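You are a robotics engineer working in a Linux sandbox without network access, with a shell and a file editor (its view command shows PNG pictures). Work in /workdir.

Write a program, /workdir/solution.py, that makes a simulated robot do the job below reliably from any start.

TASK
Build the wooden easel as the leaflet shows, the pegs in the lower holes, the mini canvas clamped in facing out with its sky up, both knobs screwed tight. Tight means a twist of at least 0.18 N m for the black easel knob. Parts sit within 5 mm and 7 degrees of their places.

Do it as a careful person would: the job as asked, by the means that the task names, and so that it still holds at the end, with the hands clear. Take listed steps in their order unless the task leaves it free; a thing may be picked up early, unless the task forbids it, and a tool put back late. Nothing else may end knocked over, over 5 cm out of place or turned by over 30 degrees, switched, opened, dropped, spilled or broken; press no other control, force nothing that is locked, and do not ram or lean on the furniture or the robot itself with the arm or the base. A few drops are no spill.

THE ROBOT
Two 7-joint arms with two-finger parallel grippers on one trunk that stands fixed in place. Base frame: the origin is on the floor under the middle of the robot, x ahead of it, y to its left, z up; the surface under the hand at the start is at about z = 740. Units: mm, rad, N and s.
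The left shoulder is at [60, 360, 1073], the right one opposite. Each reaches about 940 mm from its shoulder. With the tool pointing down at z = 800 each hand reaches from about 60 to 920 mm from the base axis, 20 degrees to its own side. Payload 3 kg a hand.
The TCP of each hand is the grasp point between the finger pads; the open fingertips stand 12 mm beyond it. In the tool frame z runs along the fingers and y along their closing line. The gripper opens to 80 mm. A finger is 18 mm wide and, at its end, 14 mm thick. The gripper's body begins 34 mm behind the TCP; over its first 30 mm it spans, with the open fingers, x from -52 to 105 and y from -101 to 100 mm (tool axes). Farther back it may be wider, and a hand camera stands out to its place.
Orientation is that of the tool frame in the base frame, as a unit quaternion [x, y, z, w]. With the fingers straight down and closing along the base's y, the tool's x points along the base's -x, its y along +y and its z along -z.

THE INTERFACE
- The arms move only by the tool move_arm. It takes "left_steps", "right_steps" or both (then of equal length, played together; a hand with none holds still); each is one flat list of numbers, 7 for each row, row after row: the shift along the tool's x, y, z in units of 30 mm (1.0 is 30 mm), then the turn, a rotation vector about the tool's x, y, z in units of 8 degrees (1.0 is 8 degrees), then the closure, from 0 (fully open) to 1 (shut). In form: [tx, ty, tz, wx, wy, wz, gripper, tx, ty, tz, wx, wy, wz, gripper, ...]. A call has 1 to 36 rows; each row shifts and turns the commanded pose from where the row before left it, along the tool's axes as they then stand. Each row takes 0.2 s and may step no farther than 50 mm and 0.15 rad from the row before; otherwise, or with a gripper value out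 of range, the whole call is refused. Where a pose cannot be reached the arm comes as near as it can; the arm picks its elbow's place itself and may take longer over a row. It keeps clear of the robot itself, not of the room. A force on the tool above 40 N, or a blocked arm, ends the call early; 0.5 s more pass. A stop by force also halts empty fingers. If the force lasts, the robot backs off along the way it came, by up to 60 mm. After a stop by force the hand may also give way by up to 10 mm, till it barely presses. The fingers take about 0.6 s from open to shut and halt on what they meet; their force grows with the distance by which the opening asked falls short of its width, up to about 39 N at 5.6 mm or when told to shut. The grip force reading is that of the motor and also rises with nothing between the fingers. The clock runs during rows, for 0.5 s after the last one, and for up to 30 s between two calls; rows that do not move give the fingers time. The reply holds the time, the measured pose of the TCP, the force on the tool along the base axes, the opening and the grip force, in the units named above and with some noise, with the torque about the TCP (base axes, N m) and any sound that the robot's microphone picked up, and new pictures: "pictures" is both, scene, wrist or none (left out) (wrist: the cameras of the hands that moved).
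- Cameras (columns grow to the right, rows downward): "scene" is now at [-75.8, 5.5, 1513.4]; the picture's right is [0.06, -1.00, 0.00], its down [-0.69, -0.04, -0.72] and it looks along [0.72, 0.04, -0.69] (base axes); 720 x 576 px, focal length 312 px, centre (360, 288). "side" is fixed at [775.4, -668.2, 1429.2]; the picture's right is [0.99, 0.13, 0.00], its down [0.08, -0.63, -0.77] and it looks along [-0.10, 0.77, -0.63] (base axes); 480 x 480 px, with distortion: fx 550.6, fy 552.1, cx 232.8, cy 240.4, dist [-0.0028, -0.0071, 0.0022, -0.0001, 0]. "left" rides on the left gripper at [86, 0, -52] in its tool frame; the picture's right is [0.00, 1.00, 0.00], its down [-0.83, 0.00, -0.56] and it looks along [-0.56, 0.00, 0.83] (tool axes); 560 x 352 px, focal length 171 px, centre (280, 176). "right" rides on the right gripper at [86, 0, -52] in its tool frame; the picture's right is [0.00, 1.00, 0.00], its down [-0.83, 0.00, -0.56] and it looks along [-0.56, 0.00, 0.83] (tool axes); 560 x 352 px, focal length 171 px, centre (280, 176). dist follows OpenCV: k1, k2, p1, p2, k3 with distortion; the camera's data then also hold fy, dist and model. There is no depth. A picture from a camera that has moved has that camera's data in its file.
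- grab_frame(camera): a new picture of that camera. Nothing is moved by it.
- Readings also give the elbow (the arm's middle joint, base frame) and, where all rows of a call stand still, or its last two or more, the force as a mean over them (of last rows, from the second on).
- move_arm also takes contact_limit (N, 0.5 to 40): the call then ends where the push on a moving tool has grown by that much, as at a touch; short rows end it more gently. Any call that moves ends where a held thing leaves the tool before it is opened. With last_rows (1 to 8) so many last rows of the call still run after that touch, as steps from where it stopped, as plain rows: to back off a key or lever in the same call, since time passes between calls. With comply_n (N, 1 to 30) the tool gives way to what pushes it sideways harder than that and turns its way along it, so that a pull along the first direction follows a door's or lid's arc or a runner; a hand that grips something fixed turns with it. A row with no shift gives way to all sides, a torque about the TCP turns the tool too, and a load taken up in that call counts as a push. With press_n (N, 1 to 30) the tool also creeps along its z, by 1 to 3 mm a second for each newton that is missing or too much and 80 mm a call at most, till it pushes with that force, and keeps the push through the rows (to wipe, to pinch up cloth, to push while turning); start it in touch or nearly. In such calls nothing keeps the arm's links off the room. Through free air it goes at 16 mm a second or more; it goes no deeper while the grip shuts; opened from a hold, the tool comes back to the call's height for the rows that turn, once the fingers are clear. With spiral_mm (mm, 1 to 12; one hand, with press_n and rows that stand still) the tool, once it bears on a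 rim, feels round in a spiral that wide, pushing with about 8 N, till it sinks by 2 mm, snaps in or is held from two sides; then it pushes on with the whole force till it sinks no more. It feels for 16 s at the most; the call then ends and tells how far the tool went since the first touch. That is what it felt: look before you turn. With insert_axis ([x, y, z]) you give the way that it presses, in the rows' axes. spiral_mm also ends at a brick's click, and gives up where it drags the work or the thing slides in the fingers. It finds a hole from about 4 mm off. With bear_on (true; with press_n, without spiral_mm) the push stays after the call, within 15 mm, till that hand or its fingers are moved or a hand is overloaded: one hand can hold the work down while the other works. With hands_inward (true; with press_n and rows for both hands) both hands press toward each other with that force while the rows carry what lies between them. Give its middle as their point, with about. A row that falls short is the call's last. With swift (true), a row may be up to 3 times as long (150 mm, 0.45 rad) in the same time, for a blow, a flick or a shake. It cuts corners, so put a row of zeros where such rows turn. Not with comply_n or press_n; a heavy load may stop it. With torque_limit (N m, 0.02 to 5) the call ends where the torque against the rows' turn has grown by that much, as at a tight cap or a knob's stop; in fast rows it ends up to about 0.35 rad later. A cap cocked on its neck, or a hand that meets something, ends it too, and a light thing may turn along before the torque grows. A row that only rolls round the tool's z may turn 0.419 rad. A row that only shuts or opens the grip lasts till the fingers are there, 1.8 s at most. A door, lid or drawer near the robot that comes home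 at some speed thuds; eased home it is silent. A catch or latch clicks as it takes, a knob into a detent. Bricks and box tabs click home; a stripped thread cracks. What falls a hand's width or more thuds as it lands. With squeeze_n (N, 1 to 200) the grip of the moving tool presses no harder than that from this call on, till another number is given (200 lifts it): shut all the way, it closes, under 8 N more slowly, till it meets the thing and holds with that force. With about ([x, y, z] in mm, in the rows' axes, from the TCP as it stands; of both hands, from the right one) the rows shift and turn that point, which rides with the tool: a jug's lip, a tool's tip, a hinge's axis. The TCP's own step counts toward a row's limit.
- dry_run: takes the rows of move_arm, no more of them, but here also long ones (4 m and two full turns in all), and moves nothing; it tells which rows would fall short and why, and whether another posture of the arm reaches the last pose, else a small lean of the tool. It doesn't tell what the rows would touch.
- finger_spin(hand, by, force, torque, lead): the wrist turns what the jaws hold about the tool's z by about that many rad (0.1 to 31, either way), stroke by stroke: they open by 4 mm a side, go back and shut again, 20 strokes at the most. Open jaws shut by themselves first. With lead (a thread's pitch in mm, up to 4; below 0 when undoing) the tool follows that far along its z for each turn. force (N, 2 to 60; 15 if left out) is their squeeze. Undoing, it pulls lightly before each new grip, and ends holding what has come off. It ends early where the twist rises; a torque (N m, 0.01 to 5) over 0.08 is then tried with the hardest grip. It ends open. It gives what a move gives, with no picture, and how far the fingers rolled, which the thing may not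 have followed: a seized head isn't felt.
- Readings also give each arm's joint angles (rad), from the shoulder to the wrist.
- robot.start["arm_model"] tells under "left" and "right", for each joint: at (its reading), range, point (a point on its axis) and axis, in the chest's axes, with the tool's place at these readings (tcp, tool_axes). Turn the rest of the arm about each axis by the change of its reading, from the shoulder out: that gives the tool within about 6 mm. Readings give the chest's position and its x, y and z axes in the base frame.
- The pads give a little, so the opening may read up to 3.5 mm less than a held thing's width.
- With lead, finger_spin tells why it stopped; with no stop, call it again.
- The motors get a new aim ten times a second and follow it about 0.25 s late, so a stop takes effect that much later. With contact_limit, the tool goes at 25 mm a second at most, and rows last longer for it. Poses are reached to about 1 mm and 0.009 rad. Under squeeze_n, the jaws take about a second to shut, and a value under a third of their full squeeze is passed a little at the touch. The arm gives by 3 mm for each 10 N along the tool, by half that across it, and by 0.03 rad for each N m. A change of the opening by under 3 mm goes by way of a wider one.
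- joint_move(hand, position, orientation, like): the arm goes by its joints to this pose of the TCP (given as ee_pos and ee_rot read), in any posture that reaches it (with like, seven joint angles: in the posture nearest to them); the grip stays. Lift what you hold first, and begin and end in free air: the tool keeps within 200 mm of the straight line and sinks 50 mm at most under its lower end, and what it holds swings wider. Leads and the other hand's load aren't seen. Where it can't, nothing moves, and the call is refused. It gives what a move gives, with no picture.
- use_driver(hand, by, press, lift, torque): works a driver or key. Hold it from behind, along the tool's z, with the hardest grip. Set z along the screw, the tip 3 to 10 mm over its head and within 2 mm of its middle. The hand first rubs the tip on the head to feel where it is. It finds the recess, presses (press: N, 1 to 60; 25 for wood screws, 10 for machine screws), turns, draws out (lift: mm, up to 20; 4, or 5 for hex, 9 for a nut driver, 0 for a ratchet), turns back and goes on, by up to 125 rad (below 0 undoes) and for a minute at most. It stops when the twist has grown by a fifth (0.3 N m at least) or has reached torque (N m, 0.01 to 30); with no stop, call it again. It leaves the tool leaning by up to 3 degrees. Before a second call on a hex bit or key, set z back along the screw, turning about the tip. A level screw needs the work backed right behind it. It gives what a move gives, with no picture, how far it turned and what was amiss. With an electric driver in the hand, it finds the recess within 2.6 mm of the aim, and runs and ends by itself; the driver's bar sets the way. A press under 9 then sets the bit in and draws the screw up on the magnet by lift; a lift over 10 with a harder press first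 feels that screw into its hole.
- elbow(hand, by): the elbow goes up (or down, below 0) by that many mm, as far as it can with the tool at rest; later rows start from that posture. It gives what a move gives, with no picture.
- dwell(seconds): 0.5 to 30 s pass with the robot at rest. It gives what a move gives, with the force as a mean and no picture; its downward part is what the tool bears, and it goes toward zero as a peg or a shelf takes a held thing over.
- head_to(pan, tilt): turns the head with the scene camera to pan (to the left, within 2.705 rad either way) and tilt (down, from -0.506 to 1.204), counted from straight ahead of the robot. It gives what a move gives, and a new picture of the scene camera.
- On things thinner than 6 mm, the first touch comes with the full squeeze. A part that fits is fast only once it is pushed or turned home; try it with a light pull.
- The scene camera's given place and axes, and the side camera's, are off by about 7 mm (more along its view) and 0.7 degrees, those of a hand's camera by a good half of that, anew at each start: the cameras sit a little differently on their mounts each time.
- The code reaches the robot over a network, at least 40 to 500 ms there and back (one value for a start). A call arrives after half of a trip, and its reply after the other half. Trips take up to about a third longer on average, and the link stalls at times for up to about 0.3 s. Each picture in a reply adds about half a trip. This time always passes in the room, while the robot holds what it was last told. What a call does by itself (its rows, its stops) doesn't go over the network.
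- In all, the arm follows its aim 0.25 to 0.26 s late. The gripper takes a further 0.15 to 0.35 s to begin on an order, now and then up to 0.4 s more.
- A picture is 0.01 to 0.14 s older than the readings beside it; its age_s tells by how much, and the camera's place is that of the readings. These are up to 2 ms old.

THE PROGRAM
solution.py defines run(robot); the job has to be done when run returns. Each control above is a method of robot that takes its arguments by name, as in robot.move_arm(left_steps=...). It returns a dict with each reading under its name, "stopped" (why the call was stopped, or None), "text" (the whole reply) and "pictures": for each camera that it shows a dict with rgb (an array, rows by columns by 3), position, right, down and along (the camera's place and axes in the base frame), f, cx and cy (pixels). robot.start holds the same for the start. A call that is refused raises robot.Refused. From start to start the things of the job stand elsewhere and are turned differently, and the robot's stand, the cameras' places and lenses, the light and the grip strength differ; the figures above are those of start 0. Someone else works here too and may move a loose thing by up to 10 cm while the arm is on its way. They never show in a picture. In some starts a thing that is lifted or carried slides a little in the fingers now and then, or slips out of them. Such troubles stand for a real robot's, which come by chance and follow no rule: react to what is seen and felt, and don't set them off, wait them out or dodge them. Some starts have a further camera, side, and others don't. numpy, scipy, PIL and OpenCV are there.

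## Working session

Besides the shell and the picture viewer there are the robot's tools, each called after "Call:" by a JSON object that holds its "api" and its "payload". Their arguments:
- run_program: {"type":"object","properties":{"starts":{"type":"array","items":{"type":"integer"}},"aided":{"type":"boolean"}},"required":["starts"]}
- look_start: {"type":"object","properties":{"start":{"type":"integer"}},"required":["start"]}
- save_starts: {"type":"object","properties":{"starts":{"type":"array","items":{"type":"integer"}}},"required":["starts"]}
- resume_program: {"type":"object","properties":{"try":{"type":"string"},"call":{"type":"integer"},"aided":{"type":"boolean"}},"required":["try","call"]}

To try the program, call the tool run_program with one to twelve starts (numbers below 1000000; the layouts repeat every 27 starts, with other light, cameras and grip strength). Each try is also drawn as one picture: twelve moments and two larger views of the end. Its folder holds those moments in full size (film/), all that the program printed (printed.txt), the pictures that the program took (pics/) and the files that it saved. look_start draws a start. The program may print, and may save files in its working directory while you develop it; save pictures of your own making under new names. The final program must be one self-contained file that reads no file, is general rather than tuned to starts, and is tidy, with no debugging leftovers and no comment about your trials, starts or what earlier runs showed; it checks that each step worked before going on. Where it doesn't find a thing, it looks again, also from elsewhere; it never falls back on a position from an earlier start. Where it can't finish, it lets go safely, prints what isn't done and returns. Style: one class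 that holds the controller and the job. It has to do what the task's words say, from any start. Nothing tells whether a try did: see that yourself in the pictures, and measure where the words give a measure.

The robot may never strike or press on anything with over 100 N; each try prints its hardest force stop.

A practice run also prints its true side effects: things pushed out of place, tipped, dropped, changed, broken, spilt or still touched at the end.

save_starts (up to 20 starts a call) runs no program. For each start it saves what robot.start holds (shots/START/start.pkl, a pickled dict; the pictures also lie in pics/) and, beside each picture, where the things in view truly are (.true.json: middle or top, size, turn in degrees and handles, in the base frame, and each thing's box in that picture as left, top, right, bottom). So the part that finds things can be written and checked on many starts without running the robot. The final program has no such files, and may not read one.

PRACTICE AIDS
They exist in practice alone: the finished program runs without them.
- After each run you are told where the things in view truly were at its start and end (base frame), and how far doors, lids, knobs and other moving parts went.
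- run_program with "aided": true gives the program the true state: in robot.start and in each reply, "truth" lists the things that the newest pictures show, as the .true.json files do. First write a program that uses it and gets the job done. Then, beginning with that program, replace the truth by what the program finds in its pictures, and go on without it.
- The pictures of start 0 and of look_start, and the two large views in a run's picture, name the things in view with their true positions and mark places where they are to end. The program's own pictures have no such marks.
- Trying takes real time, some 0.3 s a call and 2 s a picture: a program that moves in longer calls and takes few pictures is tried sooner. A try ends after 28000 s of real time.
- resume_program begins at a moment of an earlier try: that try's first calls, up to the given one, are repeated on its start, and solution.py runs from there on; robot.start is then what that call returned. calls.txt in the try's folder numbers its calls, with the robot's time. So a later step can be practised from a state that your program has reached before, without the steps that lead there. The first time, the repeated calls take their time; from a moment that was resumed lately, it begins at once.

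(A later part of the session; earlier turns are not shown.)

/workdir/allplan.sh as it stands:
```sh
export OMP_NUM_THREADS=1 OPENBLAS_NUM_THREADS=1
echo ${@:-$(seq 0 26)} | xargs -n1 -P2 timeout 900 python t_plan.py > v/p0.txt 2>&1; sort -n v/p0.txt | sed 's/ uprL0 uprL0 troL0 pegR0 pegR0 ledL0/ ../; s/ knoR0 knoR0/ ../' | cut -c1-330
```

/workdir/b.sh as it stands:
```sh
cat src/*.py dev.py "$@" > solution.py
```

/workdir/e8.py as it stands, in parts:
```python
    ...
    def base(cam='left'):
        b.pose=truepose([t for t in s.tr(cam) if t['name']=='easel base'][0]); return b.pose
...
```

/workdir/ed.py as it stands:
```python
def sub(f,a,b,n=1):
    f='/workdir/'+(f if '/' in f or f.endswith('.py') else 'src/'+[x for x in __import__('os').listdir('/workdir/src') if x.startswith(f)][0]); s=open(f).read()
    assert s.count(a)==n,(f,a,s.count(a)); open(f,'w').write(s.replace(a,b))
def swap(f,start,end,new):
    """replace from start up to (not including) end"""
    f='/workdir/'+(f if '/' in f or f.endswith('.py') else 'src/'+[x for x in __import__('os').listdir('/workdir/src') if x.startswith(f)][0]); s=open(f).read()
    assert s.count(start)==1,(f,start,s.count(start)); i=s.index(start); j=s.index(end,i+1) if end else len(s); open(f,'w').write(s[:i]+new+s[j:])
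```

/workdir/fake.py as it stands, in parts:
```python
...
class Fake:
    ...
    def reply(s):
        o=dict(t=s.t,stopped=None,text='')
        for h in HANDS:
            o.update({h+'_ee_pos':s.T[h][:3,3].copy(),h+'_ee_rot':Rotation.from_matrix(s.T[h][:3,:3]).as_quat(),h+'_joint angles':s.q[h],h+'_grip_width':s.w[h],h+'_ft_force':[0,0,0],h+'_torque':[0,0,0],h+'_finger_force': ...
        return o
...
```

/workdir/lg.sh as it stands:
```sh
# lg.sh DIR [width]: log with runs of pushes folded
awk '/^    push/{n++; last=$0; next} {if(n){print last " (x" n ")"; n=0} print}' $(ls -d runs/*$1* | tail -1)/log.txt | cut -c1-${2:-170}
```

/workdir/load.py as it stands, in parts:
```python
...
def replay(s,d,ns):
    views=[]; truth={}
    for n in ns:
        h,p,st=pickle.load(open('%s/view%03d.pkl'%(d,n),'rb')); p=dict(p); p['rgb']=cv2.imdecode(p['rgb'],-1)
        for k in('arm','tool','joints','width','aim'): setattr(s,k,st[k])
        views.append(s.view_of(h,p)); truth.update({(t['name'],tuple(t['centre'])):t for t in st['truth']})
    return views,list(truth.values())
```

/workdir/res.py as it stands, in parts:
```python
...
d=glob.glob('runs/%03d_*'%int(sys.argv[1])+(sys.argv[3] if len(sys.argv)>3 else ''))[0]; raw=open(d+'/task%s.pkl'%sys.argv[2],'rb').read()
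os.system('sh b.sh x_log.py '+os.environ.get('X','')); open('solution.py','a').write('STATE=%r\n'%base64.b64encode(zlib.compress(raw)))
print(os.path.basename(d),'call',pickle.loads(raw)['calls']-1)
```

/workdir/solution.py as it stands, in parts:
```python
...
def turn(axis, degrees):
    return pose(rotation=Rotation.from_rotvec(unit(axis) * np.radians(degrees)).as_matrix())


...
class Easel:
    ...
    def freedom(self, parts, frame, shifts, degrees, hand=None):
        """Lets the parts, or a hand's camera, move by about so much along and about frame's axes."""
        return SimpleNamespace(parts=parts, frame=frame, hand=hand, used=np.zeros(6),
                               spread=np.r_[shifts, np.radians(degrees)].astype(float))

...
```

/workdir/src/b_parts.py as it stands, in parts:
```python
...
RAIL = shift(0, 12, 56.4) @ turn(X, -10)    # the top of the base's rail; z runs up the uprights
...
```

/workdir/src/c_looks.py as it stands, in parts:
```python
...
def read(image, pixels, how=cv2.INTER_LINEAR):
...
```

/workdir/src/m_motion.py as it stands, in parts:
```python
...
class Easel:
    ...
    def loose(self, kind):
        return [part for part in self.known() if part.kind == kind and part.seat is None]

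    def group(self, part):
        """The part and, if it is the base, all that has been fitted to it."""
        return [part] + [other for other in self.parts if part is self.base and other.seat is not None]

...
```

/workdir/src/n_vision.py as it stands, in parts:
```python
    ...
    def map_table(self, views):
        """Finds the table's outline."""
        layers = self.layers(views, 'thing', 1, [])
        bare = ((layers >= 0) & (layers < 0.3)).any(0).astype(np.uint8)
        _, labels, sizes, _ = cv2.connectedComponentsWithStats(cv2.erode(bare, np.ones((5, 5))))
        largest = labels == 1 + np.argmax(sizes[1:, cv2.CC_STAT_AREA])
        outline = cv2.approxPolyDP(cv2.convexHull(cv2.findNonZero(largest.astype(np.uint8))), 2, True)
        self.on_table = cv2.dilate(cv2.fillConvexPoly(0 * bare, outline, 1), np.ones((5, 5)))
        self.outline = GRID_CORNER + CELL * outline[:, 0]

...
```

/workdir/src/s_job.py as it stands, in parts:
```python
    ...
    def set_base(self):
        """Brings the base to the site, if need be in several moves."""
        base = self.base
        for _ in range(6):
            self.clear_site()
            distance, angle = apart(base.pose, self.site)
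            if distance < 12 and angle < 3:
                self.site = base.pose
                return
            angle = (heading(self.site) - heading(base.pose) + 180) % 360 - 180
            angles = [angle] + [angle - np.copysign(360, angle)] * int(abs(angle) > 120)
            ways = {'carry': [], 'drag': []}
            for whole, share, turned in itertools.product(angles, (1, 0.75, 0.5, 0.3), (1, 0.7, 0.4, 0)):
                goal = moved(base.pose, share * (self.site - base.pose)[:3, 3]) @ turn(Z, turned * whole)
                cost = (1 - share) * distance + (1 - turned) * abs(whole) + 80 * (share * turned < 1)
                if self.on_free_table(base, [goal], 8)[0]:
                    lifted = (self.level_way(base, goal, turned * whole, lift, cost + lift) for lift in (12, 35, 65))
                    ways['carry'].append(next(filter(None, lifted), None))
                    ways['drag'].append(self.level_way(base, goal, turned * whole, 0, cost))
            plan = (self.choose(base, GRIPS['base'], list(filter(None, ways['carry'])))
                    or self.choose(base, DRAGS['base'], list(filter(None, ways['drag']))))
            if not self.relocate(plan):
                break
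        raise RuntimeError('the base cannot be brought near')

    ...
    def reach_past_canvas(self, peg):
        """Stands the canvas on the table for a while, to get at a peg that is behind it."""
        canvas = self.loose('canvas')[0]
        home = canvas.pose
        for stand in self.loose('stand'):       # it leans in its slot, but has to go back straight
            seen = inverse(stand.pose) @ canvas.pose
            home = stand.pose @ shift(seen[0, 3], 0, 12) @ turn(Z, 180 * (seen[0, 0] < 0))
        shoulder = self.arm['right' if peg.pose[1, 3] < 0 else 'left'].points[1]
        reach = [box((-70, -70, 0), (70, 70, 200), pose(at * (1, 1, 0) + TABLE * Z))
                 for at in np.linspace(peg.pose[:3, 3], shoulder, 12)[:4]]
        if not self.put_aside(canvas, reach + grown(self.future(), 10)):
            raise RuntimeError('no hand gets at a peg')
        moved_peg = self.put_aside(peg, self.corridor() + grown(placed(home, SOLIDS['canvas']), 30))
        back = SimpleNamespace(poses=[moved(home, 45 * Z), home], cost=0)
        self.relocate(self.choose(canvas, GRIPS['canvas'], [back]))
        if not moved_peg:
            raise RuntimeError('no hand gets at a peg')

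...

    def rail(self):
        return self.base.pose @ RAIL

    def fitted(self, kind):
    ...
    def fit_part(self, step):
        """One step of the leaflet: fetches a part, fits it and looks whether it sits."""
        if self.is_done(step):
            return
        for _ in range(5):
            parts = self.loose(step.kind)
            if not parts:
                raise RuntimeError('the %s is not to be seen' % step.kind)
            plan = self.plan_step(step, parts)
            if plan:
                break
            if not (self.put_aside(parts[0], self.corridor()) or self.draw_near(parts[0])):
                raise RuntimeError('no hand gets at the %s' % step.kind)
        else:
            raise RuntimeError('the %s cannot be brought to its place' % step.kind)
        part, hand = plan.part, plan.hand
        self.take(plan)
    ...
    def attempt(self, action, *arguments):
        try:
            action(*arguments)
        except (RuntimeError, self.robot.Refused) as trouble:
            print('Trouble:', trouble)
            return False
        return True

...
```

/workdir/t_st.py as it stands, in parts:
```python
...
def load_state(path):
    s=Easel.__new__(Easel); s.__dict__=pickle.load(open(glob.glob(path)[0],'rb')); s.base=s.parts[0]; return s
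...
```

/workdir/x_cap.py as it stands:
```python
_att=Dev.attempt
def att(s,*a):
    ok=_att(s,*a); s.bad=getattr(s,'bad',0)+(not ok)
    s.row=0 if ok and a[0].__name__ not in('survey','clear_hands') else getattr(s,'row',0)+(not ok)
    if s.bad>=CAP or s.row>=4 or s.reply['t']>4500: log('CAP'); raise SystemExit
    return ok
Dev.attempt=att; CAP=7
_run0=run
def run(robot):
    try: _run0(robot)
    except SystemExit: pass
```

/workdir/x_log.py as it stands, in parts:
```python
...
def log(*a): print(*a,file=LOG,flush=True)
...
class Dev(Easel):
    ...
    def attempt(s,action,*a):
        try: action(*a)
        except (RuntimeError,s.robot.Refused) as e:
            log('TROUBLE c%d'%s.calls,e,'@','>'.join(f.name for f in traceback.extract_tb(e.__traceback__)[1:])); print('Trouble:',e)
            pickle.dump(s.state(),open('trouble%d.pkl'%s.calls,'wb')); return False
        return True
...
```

View /workdir/v/a.png

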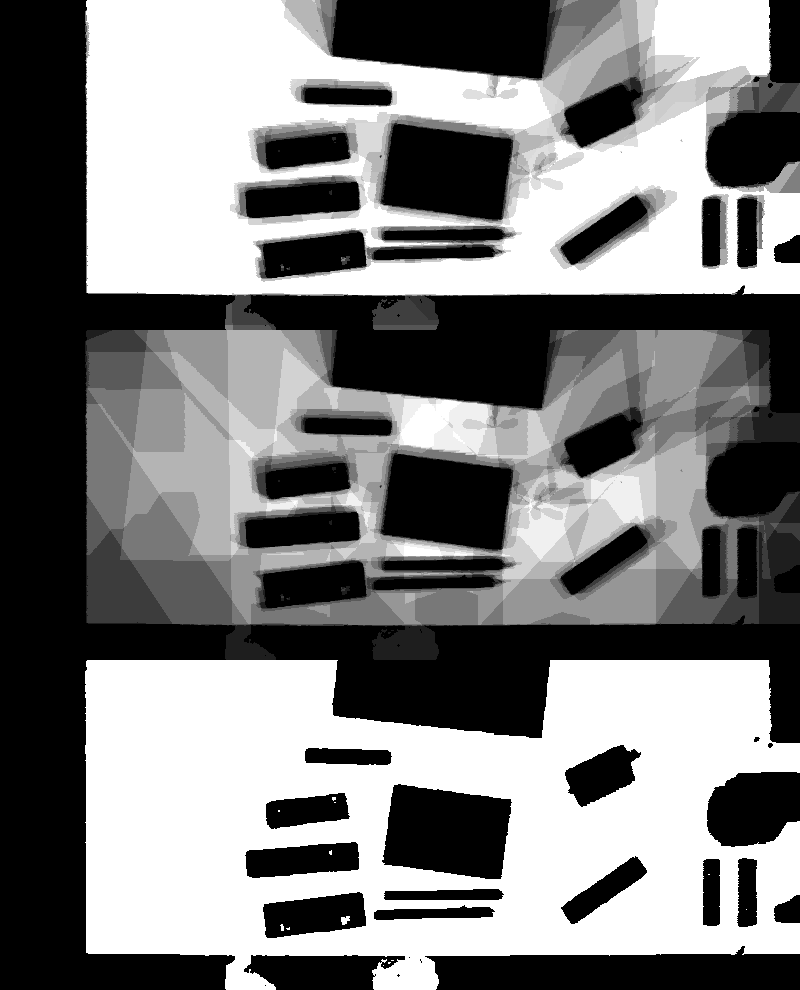

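View /workdir/v/b.png

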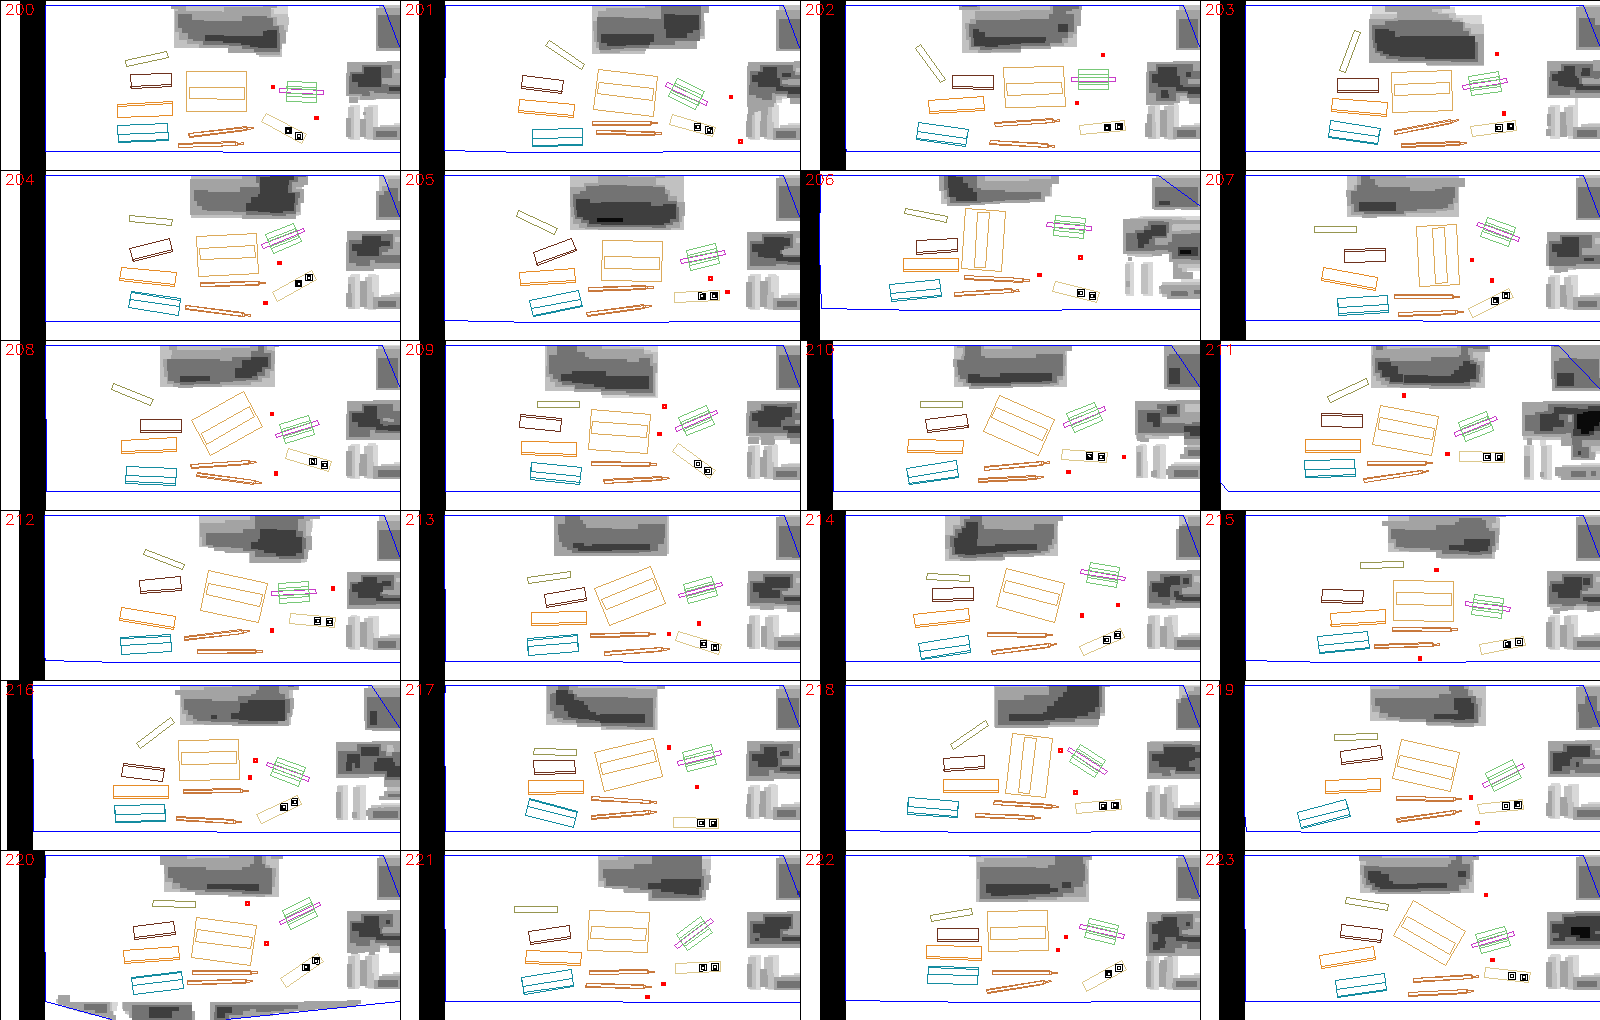

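```bash
cd /workdir && export OMP_NUM_THREADS=1 OPENBLAS_NUM_THREADS=1 && cp -r src src_old12 && python - <<'E'
from ed import *
sub('n_',"""        bare = ((layers >= 0) & (layers < 0.3)).any(0).astype(np.uint8)
""","""        bare = ((layers >= 0) & (layers < 0.3)).any(0).astype(np.uint8)
        bare[:, bare.mean(0) < 0.3] = 0     # something on the floor may have the table's colour
""")
E
cat > t_220.py <<'E'
exec(open('t_st.py').read())
for d in sorted(glob.glob('runs/04[23]_start*')):
    s=load_state(d+'/task1.pkl'); o0=s.outline; views,_=replay(s,d,range(1,13)); s.map_table(views); o=s.outline
    print(d[-3:],'x',o0[:,0].min(),o[:,0].min(),o[:,0].max(),'y',o[:,1].min(),o0[:,1].max(),o[:,1].max())
E
python t_220.py; sh lg.sh 043_start215 170 | grep -v "^   [a-z]* [0-9.]* " | tail -42
```

```text
200 x 512.0 512.0 1098.0 y -700.0 720.0 720.0
201 x 512.0 512.0 1098.0 y -700.0 722.0 722.0
202 x 514.0 514.0 1098.0 y -700.0 720.0 720.0
203 x 516.0 516.0 1098.0 y -700.0 720.0 720.0
204 x 514.0 514.0 1098.0 y -700.0 718.0 718.0
205 x 512.0 512.0 1098.0 y -700.0 722.0 722.0
206 x 558.0 560.0 1098.0 y -700.0 822.0 822.0
207 x 514.0 514.0 1098.0 y -700.0 720.0 720.0
208 x 516.0 516.0 1098.0 y -700.0 718.0 718.0
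209 x 514.0 514.0 1098.0 y -700.0 718.0 718.0
210 x 516.0 516.0 1098.0 y -700.0 770.0 770.0
211 x 514.0 514.0 1098.0 y -700.0 820.0 820.0
212 x 512.0 512.0 1098.0 y -700.0 724.0 724.0
213 x 512.0 512.0 1098.0 y -700.0 722.0 722.0
214 x 514.0 514.0 1098.0 y -700.0 720.0 720.0
215 x 512.0 512.0 1098.0 y -700.0 720.0 720.0
216 x 512.0 512.0 1098.0 y -700.0 770.0 770.0
217 x 514.0 514.0 1098.0 y -700.0 724.0 724.0
218 x 512.0 514.0 1098.0 y -700.0 720.0 720.0
219 x 510.0 514.0 1098.0 y -700.0 722.0 722.0
220 x 440.0 516.0 1098.0 y -700.0 724.0 724.0
221 x 512.0 514.0 1098.0 y -700.0 722.0 722.0
222 x 512.0 514.0 1098.0 y -700.0 720.0 720.0
223 x 514.0 514.0 1098.0 y -700.0 722.0 722.0
  confirm v115 m0.59 d0.9,0.3 ?
  held w15.9 f29 1.6,0.0,0.6|-0.0,-0.2,-0.0
   ! c643 stopped in row 7 (right hand): the held thing left the tool; the commanded pose is now the measured one []
   stray c643 n25 right 0.4,0.5,0.2,1.5,-0.0,1.3,-1.0 0.0,0.2,-0.0,2.0,0.0,1.0,-1.5
TROUBLE c643 the canvas slipped out of the fingers @ fit_part>carry>travel>go>go>drive>drive
  inspect v126 m7.5,7.1,8.7,1.4,1.4 base d0.6,0.0 ? canvas d-1.4,2.9,0.8 ? lean -0.3,1.2 0.5,1.3
survey c685 t1428 cpu10 views11 room174 -0.9,1.8,-2.1|-0.4,-0.2,0.5 1.4,-0.4,-3.9|0.1,0.0,-0.1
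TROUBLE c685 no hand gets at the canvas @ fit_part
  inspect v138 m7.6,6.3,8.2,0.9,0.9 base d0.3,0.1 ? canvas d-0.1,1.0,-1.0 ? lean -1.0,1.0 -0.1,0.5
survey c727 t1518 cpu10 views12 room109 -0.9,1.8,-2.1|-0.4,-0.2,0.5 1.4,-0.4,-3.9|0.1,0.0,-0.1
TAKE c727 t1518 canvas right firm0 
  confirm v139 m0.25 d- NONE
TROUBLE c730 the canvas is not where it was @ fit_part>take>take>confirm>confirm
  inspect v150 m7.7,4.4,8.4,0.4,0.4 base d0.1,0.0 ? canvas d-0.5,0.7,-1.4 ? lean -0.8,1.4 -0.4,0.3
survey c770 t1609 cpu8 views11 room122 -0.9,1.8,-2.1|-0.4,-0.2,0.5 1.4,-0.4,-3.9|0.1,0.0,-0.1
TAKE c770 t1609 canvas right firm0 
  confirm v151 m0.44 d6.5,4.0 ?
  confirm v152 m0.49 d2.0,2.0 ?
  held w15.9 f29 1.7,0.0,-0.0|-0.0,0.0,0.0
  inspect v154 m8.5,4.1,7.1,6.1,2.5 base d0.4,0.1 ? canvas d-3.7,0.1,-3.1 ? lean -1.7,0.7 1.1,0.3
    push 0.3,0.5,3.1>-5: 0.3,0.5,2.7 F0.2,0.9,0.2 (x3)
  inspect v156 m8.7,4.4,7.3,3.2,3.2 base d0.2,0.1 ? canvas d3.1,0.9,-2.3 ? lean -0.7,-1.6 -1.0,0.0
TAKE c804 t1668 clamp left firm0 
  confirm v157 m0.91 d0.6,0.0 ?
  confirm v158 m0.88 d0.3,0.0 ?
  held w52.6 f29 -0.1,0.0,0.1|0.0,0.0,0.0
  inspect v160 m7.0,5.6,6.3,5.2,8.7 base d0.8,0.2 ? clamp d-0.5,0.0,-3.5 ? lean -0.1,-0.7 0.4,0.6
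    push 0.1,0.0,10.3>-5: -0.3,0.2,-0.6 F-0.2,-0.1,0.8 (x2)
  inspect v162 m6.9,5.4,6.2,9.0,9.0 base d0.1,0.0 ? clamp d-0.1,0.0,-1.2 ? lean 0.1,-0.1 1.0,-0.1
TAKE c832 t1716 crown left press35 >799,171,91
  confirm v163 m0.91 d1.3,0.2 ?
  confirm v164 m0.75 d2.0,0.1 ?
  held w39.1 f0 -3.3,-0.0,-4.3|-0.0,0.1,-0.4
  confirm v165 m0.93 d1.2,0.5 ?
TAKE c846 t1749 crown left firm18 
  confirm v166 m0.93 d1.6,0.1 ?
  confirm v167 m0.92 d0.3,0.2 ?
  held w23.3 f29 0.3,0.0,0.3|0.0,0.1,0.0
   ! c858 stopped in row 12 (left hand): the held thing left the tool; the commanded pose is now the measured one []
   stray c858 n23 left 0.5,0.6,-0.1,1.2,0.1,1.5,-1.1 0.4,0.2,-0.2,1.9,0.1,1.0,-1.4
TROUBLE c858 the crown slipped out of the fingers @ fit_part>carry>travel>go>go>drive>drive
CAP
```

```bash
cd /workdir && awk '$1>=520&&$1<=538' runs/043_start219/moves.txt; sh lg.sh 043_start219 170 | grep -B9 -A4 "c531"
```

```text
520 941.5 l 637.3,-8.6,1073.4 F -1.1,-0.7,-1.0 T 0.0,0.1,0.4 w9.2  travel>go>go
523 943.0 l 634.3,-9.7,1061.5 F -0.3,-1.0,-1.2 T 0.0,0.1,-0.5 w9.2  thread>bring
524 943.9 l 634.4,-9.9,1063.4 F 0.1,-0.5,-0.9 T 0.0,0.7,-0.1 w9.2  bring>settle
525 944.7 l 634.1,-9.5,1062.5 F 0.4,0.5,-1.8 T 0.3,0.0,0.1 w9.2  bring>settle
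526 945.5 l 633.9,-9.5,1062.8 F -0.3,0.1,-1.4 T 0.0,0.1,0.1 w9.2  bring>settle
527 950.7 l 627.3,-9.3,1018.2 F 0.6,0.6,-1.4 T 0.3,-0.1,0.0 w9.2  push>push
528 957.1 l 601.3,-7.0,876.3 F 0.6,-0.1,-1.4 T -0.4,-0.2,0.2 w9.2  fit_part>thread
529 959.4 l 599.7,-7.3,867.9 F 0.9,-3.2,1.5 T -1.8,-0.4,-0.7 w9.2  push>push
530 960.6 l 600.6,-6.2,867.3 F 0.0,-0.1,0.3 T 0.4,0.2,-0.1 w18.1 STOP fit_part>let_go>fingers
531 962.0 l 603.6,-6.2,887.2 F 0.0,-0.3,0.4 T 0.0,-0.1,0.0 w18.1  let_go>withdraw
532 963.0 l 607.8,-8.0,913.0 F 0.2,0.3,-0.8 T 0.0,0.2,-0.3 w18.1  let_go>withdraw
535 967.6 l 469.9,335.6,1069.0 F 0.3,-0.7,-0.3 T 0.3,0.3,-0.3 w18.1  rest>go>go
536 968.8 l 427.8,430.8,1070.8 F -0.1,0.5,0.7 T 0.6,0.3,0.1 w18.1  rest>go>go
537 973.6 r 739.6,-316.9,1010.9 F -0.3,0.8,0.4 T -0.1,0.4,0.1 w34.2  travel>go>go
538 974.8 r 737.6,-317.1,916.5 F -1.1,-0.2,1.1 T -0.1,0.0,0.0 w34.2  travel>go>go
  inspect v104 m9.1,9.3,7.6,7.4,6.7 base d0.7,0.1 ? peg d0.3,0.1,0.5 ? lean -0.0,0.9 -0.6,0.9
    push 0.1,-0.1,16.6>-5: 0.1,0.3,0.5 F-1.1,0.9,-0.8 (x2)
  inspect v106 m7.6,9.0,7.2,8.9,6.0 base d0.7,0.1 ? peg d-0.3,-0.1,0.7 ? lean 0.4,0.8 1.5,0.8
TAKE c508 t920 ledge left firm0 
  confirm v107 m0.73 d1.7,0.4 ?
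  confirm v108 m0.65 d2.1,0.0 ?
  held w9.2 f44 0.4,0.0,-0.5|0.0,-0.2,0.0
  inspect v110 m7.4,6.1,6.4,7.3,7.5 base d1.1,0.1 ? ledge d-0.2,0.1,-1.9 ? lean 1.0,-0.3 0.9,0.8
    push -2.1,-0.2,5.6>-5: -1.9,-0.2,-2.8 F0.9,-3.2,1.5 (x2)
   ! c531 stopped in row 1 (left hand): the force on the tool passed its limit at 40 N (the readings are from after the stop); the commanded pose is now the measured one 
  inspect v112 m8.0,6.5,7.2,6.0,7.2 base d0.9,0.1 ? ledge d0.1,0.7,-1.6 ? lean -0.9,-1.9 1.0,-3.0
TAKE c537 t969 canvas right firm0 
  confirm v113 m0.88 d0.2,0.1 ?
  confirm v114 m0.92 d0.2,0.1 ?
```

```bash
cd /workdir && export OMP_NUM_THREADS=1 OPENBLAS_NUM_THREADS=1 && python - <<'E'
from ed import *
sub('s_',"""    def rail(self):
        return self.base.pose @ RAIL
""","""    def rail(self):
        return self.need('base')[0].pose @ RAIL
""")
sub('m_',"""    def group(self, part):
""","""    def need(self, kind):
        \"\"\"The loose parts of a kind, of which there has to be one.\"\"\"
        if not self.loose(kind):
            raise RuntimeError('the %s is not to be seen' % kind)
        return self.loose(kind)

    def group(self, part):
""")
sub('s_',"""            parts = self.loose(step.kind)
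            if not parts:
                raise RuntimeError('the %s is not to be seen' % step.kind)
""","""            parts = self.need(step.kind)
""")
sub('s_',"canvas = self.loose('canvas')[0]","canvas = self.need('canvas')[0]")
sub('s_',"""        base = self.base
        for _ in range(6):""","""        base = self.need('base')[0]
        for _ in range(6):""")
sub('s_',"except (RuntimeError, self.robot.Refused) as trouble:","except Exception as trouble:    # whatever it is, the hands must not be left holding a part")
sub('x_log.py',"except (RuntimeError,s.robot.Refused) as e:","except Exception as e:")
sub('x_log.py',"log('TROUBLE c%d'%s.calls,e,","log('TROUBLE c%d'%s.calls,'' if type(e) is RuntimeError else 'BUG '+type(e).__name__,e,")
sub('x_cap.py',"s.bad>=CAP or s.row>=4 or s.reply['t']>4500","s.reply['t']>4500")
E
grep -n "RESTS" -A22 src/c_looks.py | head -60; awk 'length>120' src/*.py; sh allplan.sh 4 8 9 10 26 17; cat runs/04[23]_*/log.txt | grep TROUBLE | sed 's/TROUBLE c[0-9]* //; s/ @.*//' | sort | uniq -c | sort -rn
```

```text
21:RESTS = {
22-    'base': [resting(shift(), 240, 160, 14)],
23-    'upright': [resting(shift(118, 0, 8) @ turn(Y, -90) @ turn(Z, roll), 236, 16, 12) for roll in (0, 90)],
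24-    'trough': [resting(shift(), 200, 68, 10)],
25-    'ledge': [resting(shift(), 220, 53, 14)],
26-    'clamp': [resting(shift(), 164, 53, 20)],
27-    'crown': [resting(shift(), 170, 24, 10, [0])],
28-    'block': [resting(shift(), 180, 40, 28, [0])],
29-    'stand': [resting(shift(), 120, 80, 10, [0])],
30-    'canvas': [resting(shift(z=z), 178, 16, z + 126, colour='white') for z in (12, 0)],
31-    'peg': [resting(shift(), 14, 14, 40, [0])],
32-    'knob': [resting(shift(z=z), 26, 26, z + 17, [0]) for z in (32, 0)],
33-}
34-
35-
36-def ramp(values, start, end):
37-    return np.clip((values - start) / (end - start), 0, 1)
38-
39-
40-def tones(image):
41-    """Red and blue against green, and the brightness, all as logarithms."""
42-    red, green, blue = np.log(cv2.GaussianBlur(image, (0, 0), 0.7) + 10).transpose(2, 0, 1)
43-    return np.dstack([red - green, blue - green, green])
        in_fingers = self.freedom([part], self.tool[hand] @ turn(Y, -45 * (depth < 1)), (1.5, 0.3, depth), (0.2, 1, 0.2))
4 ok cpu 53 t 862 short 0 room 0.04 uprL25>660,580,0 uprL0>660,520,0 basR20>610,-10,-89 pegR0>720,-240,0 pegR55>570,-380,135 .. canR38 claL0 croLp35>804,203,88 croL0 ..
8 ok cpu 39 t 807 short 0 room 0.05 uprL0>660,580,-83 uprL0>660,520,-83 basL0>610,-10,-90 pegR15>690,-220,-45 .. canR0 claL0 croL38 ..
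9 ok cpu 66 t 907 short 0 room 0.06 uprL0>660,580,0 uprLp0>614,64,91 uprL0>660,520,0 basR0>610,-10,-89 canR0>630,-440,0 pegR40>600,-240,-135 canR0>852,-265,-84 .. canR0 claL0 croL0 ..
10 ok cpu 32 t 768 short 0 room 0.06 uprL0>660,580,-83 uprL0>660,520,-79 basR0>610,-10,-90 .. canR0 claL0 croL20 ..
17 ok cpu 77 t 901 short 0 room 0.03 uprL10>720,600,100 pegR0>720,-300,0 uprLp0>615,194,92 uprL0>720,660,0 basL20>650,40,-89 .. canR67 claL0 croLp50>810,471,-102 croL0 knoR0 knoL55>660,240,45 knoL0
26 ok cpu 58 t 832 short 0 room 0.06 uprL0>660,580,-82 uprL10>660,520,0 pegR0>690,-420,-90 basL35>610,-10,-89 pegR40>660,-360,45 .. canR0 claL0 croLp35>799,173,-88 croL18 ..
     10 the upright slipped out of the fingers
      7 the upright is not where it was
      4 the base cannot be brought near
      4 no hand gets at the canvas
      3 the ledge slipped out of the fingers
      3 the crown slipped out of the fingers
      3 the canvas slipped out of the fingers
      2 the peg is not where it was
      2 the ledge is not where it was
      2 the clamp slipped out of the fingers
      2 the canvas is not where it was
      1 the peg slipped out of the fingers
      1 the peg does not go in
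      1 the fingers did not close on the base
```

```bash
cd /workdir && python - <<'E'
from ed import *
sub('s_',"""        in_fingers = self.freedom([part], self.tool[hand] @ turn(Y, -45 * (depth < 1)), (1.5, 0.3, depth), (0.2, 1, 0.2))
""","""        frame = self.tool[hand] @ turn(Y, -45 * (depth < 1))
        in_fingers = self.freedom([part], frame, (1.5, 0.3, depth), (0.2, 1, 0.2))
""")
E
awk 'length>120' src/*.py; sh b.sh x_log.py x_cap.py && python -m py_compile solution.py && echo ok
```

```text
ok
```

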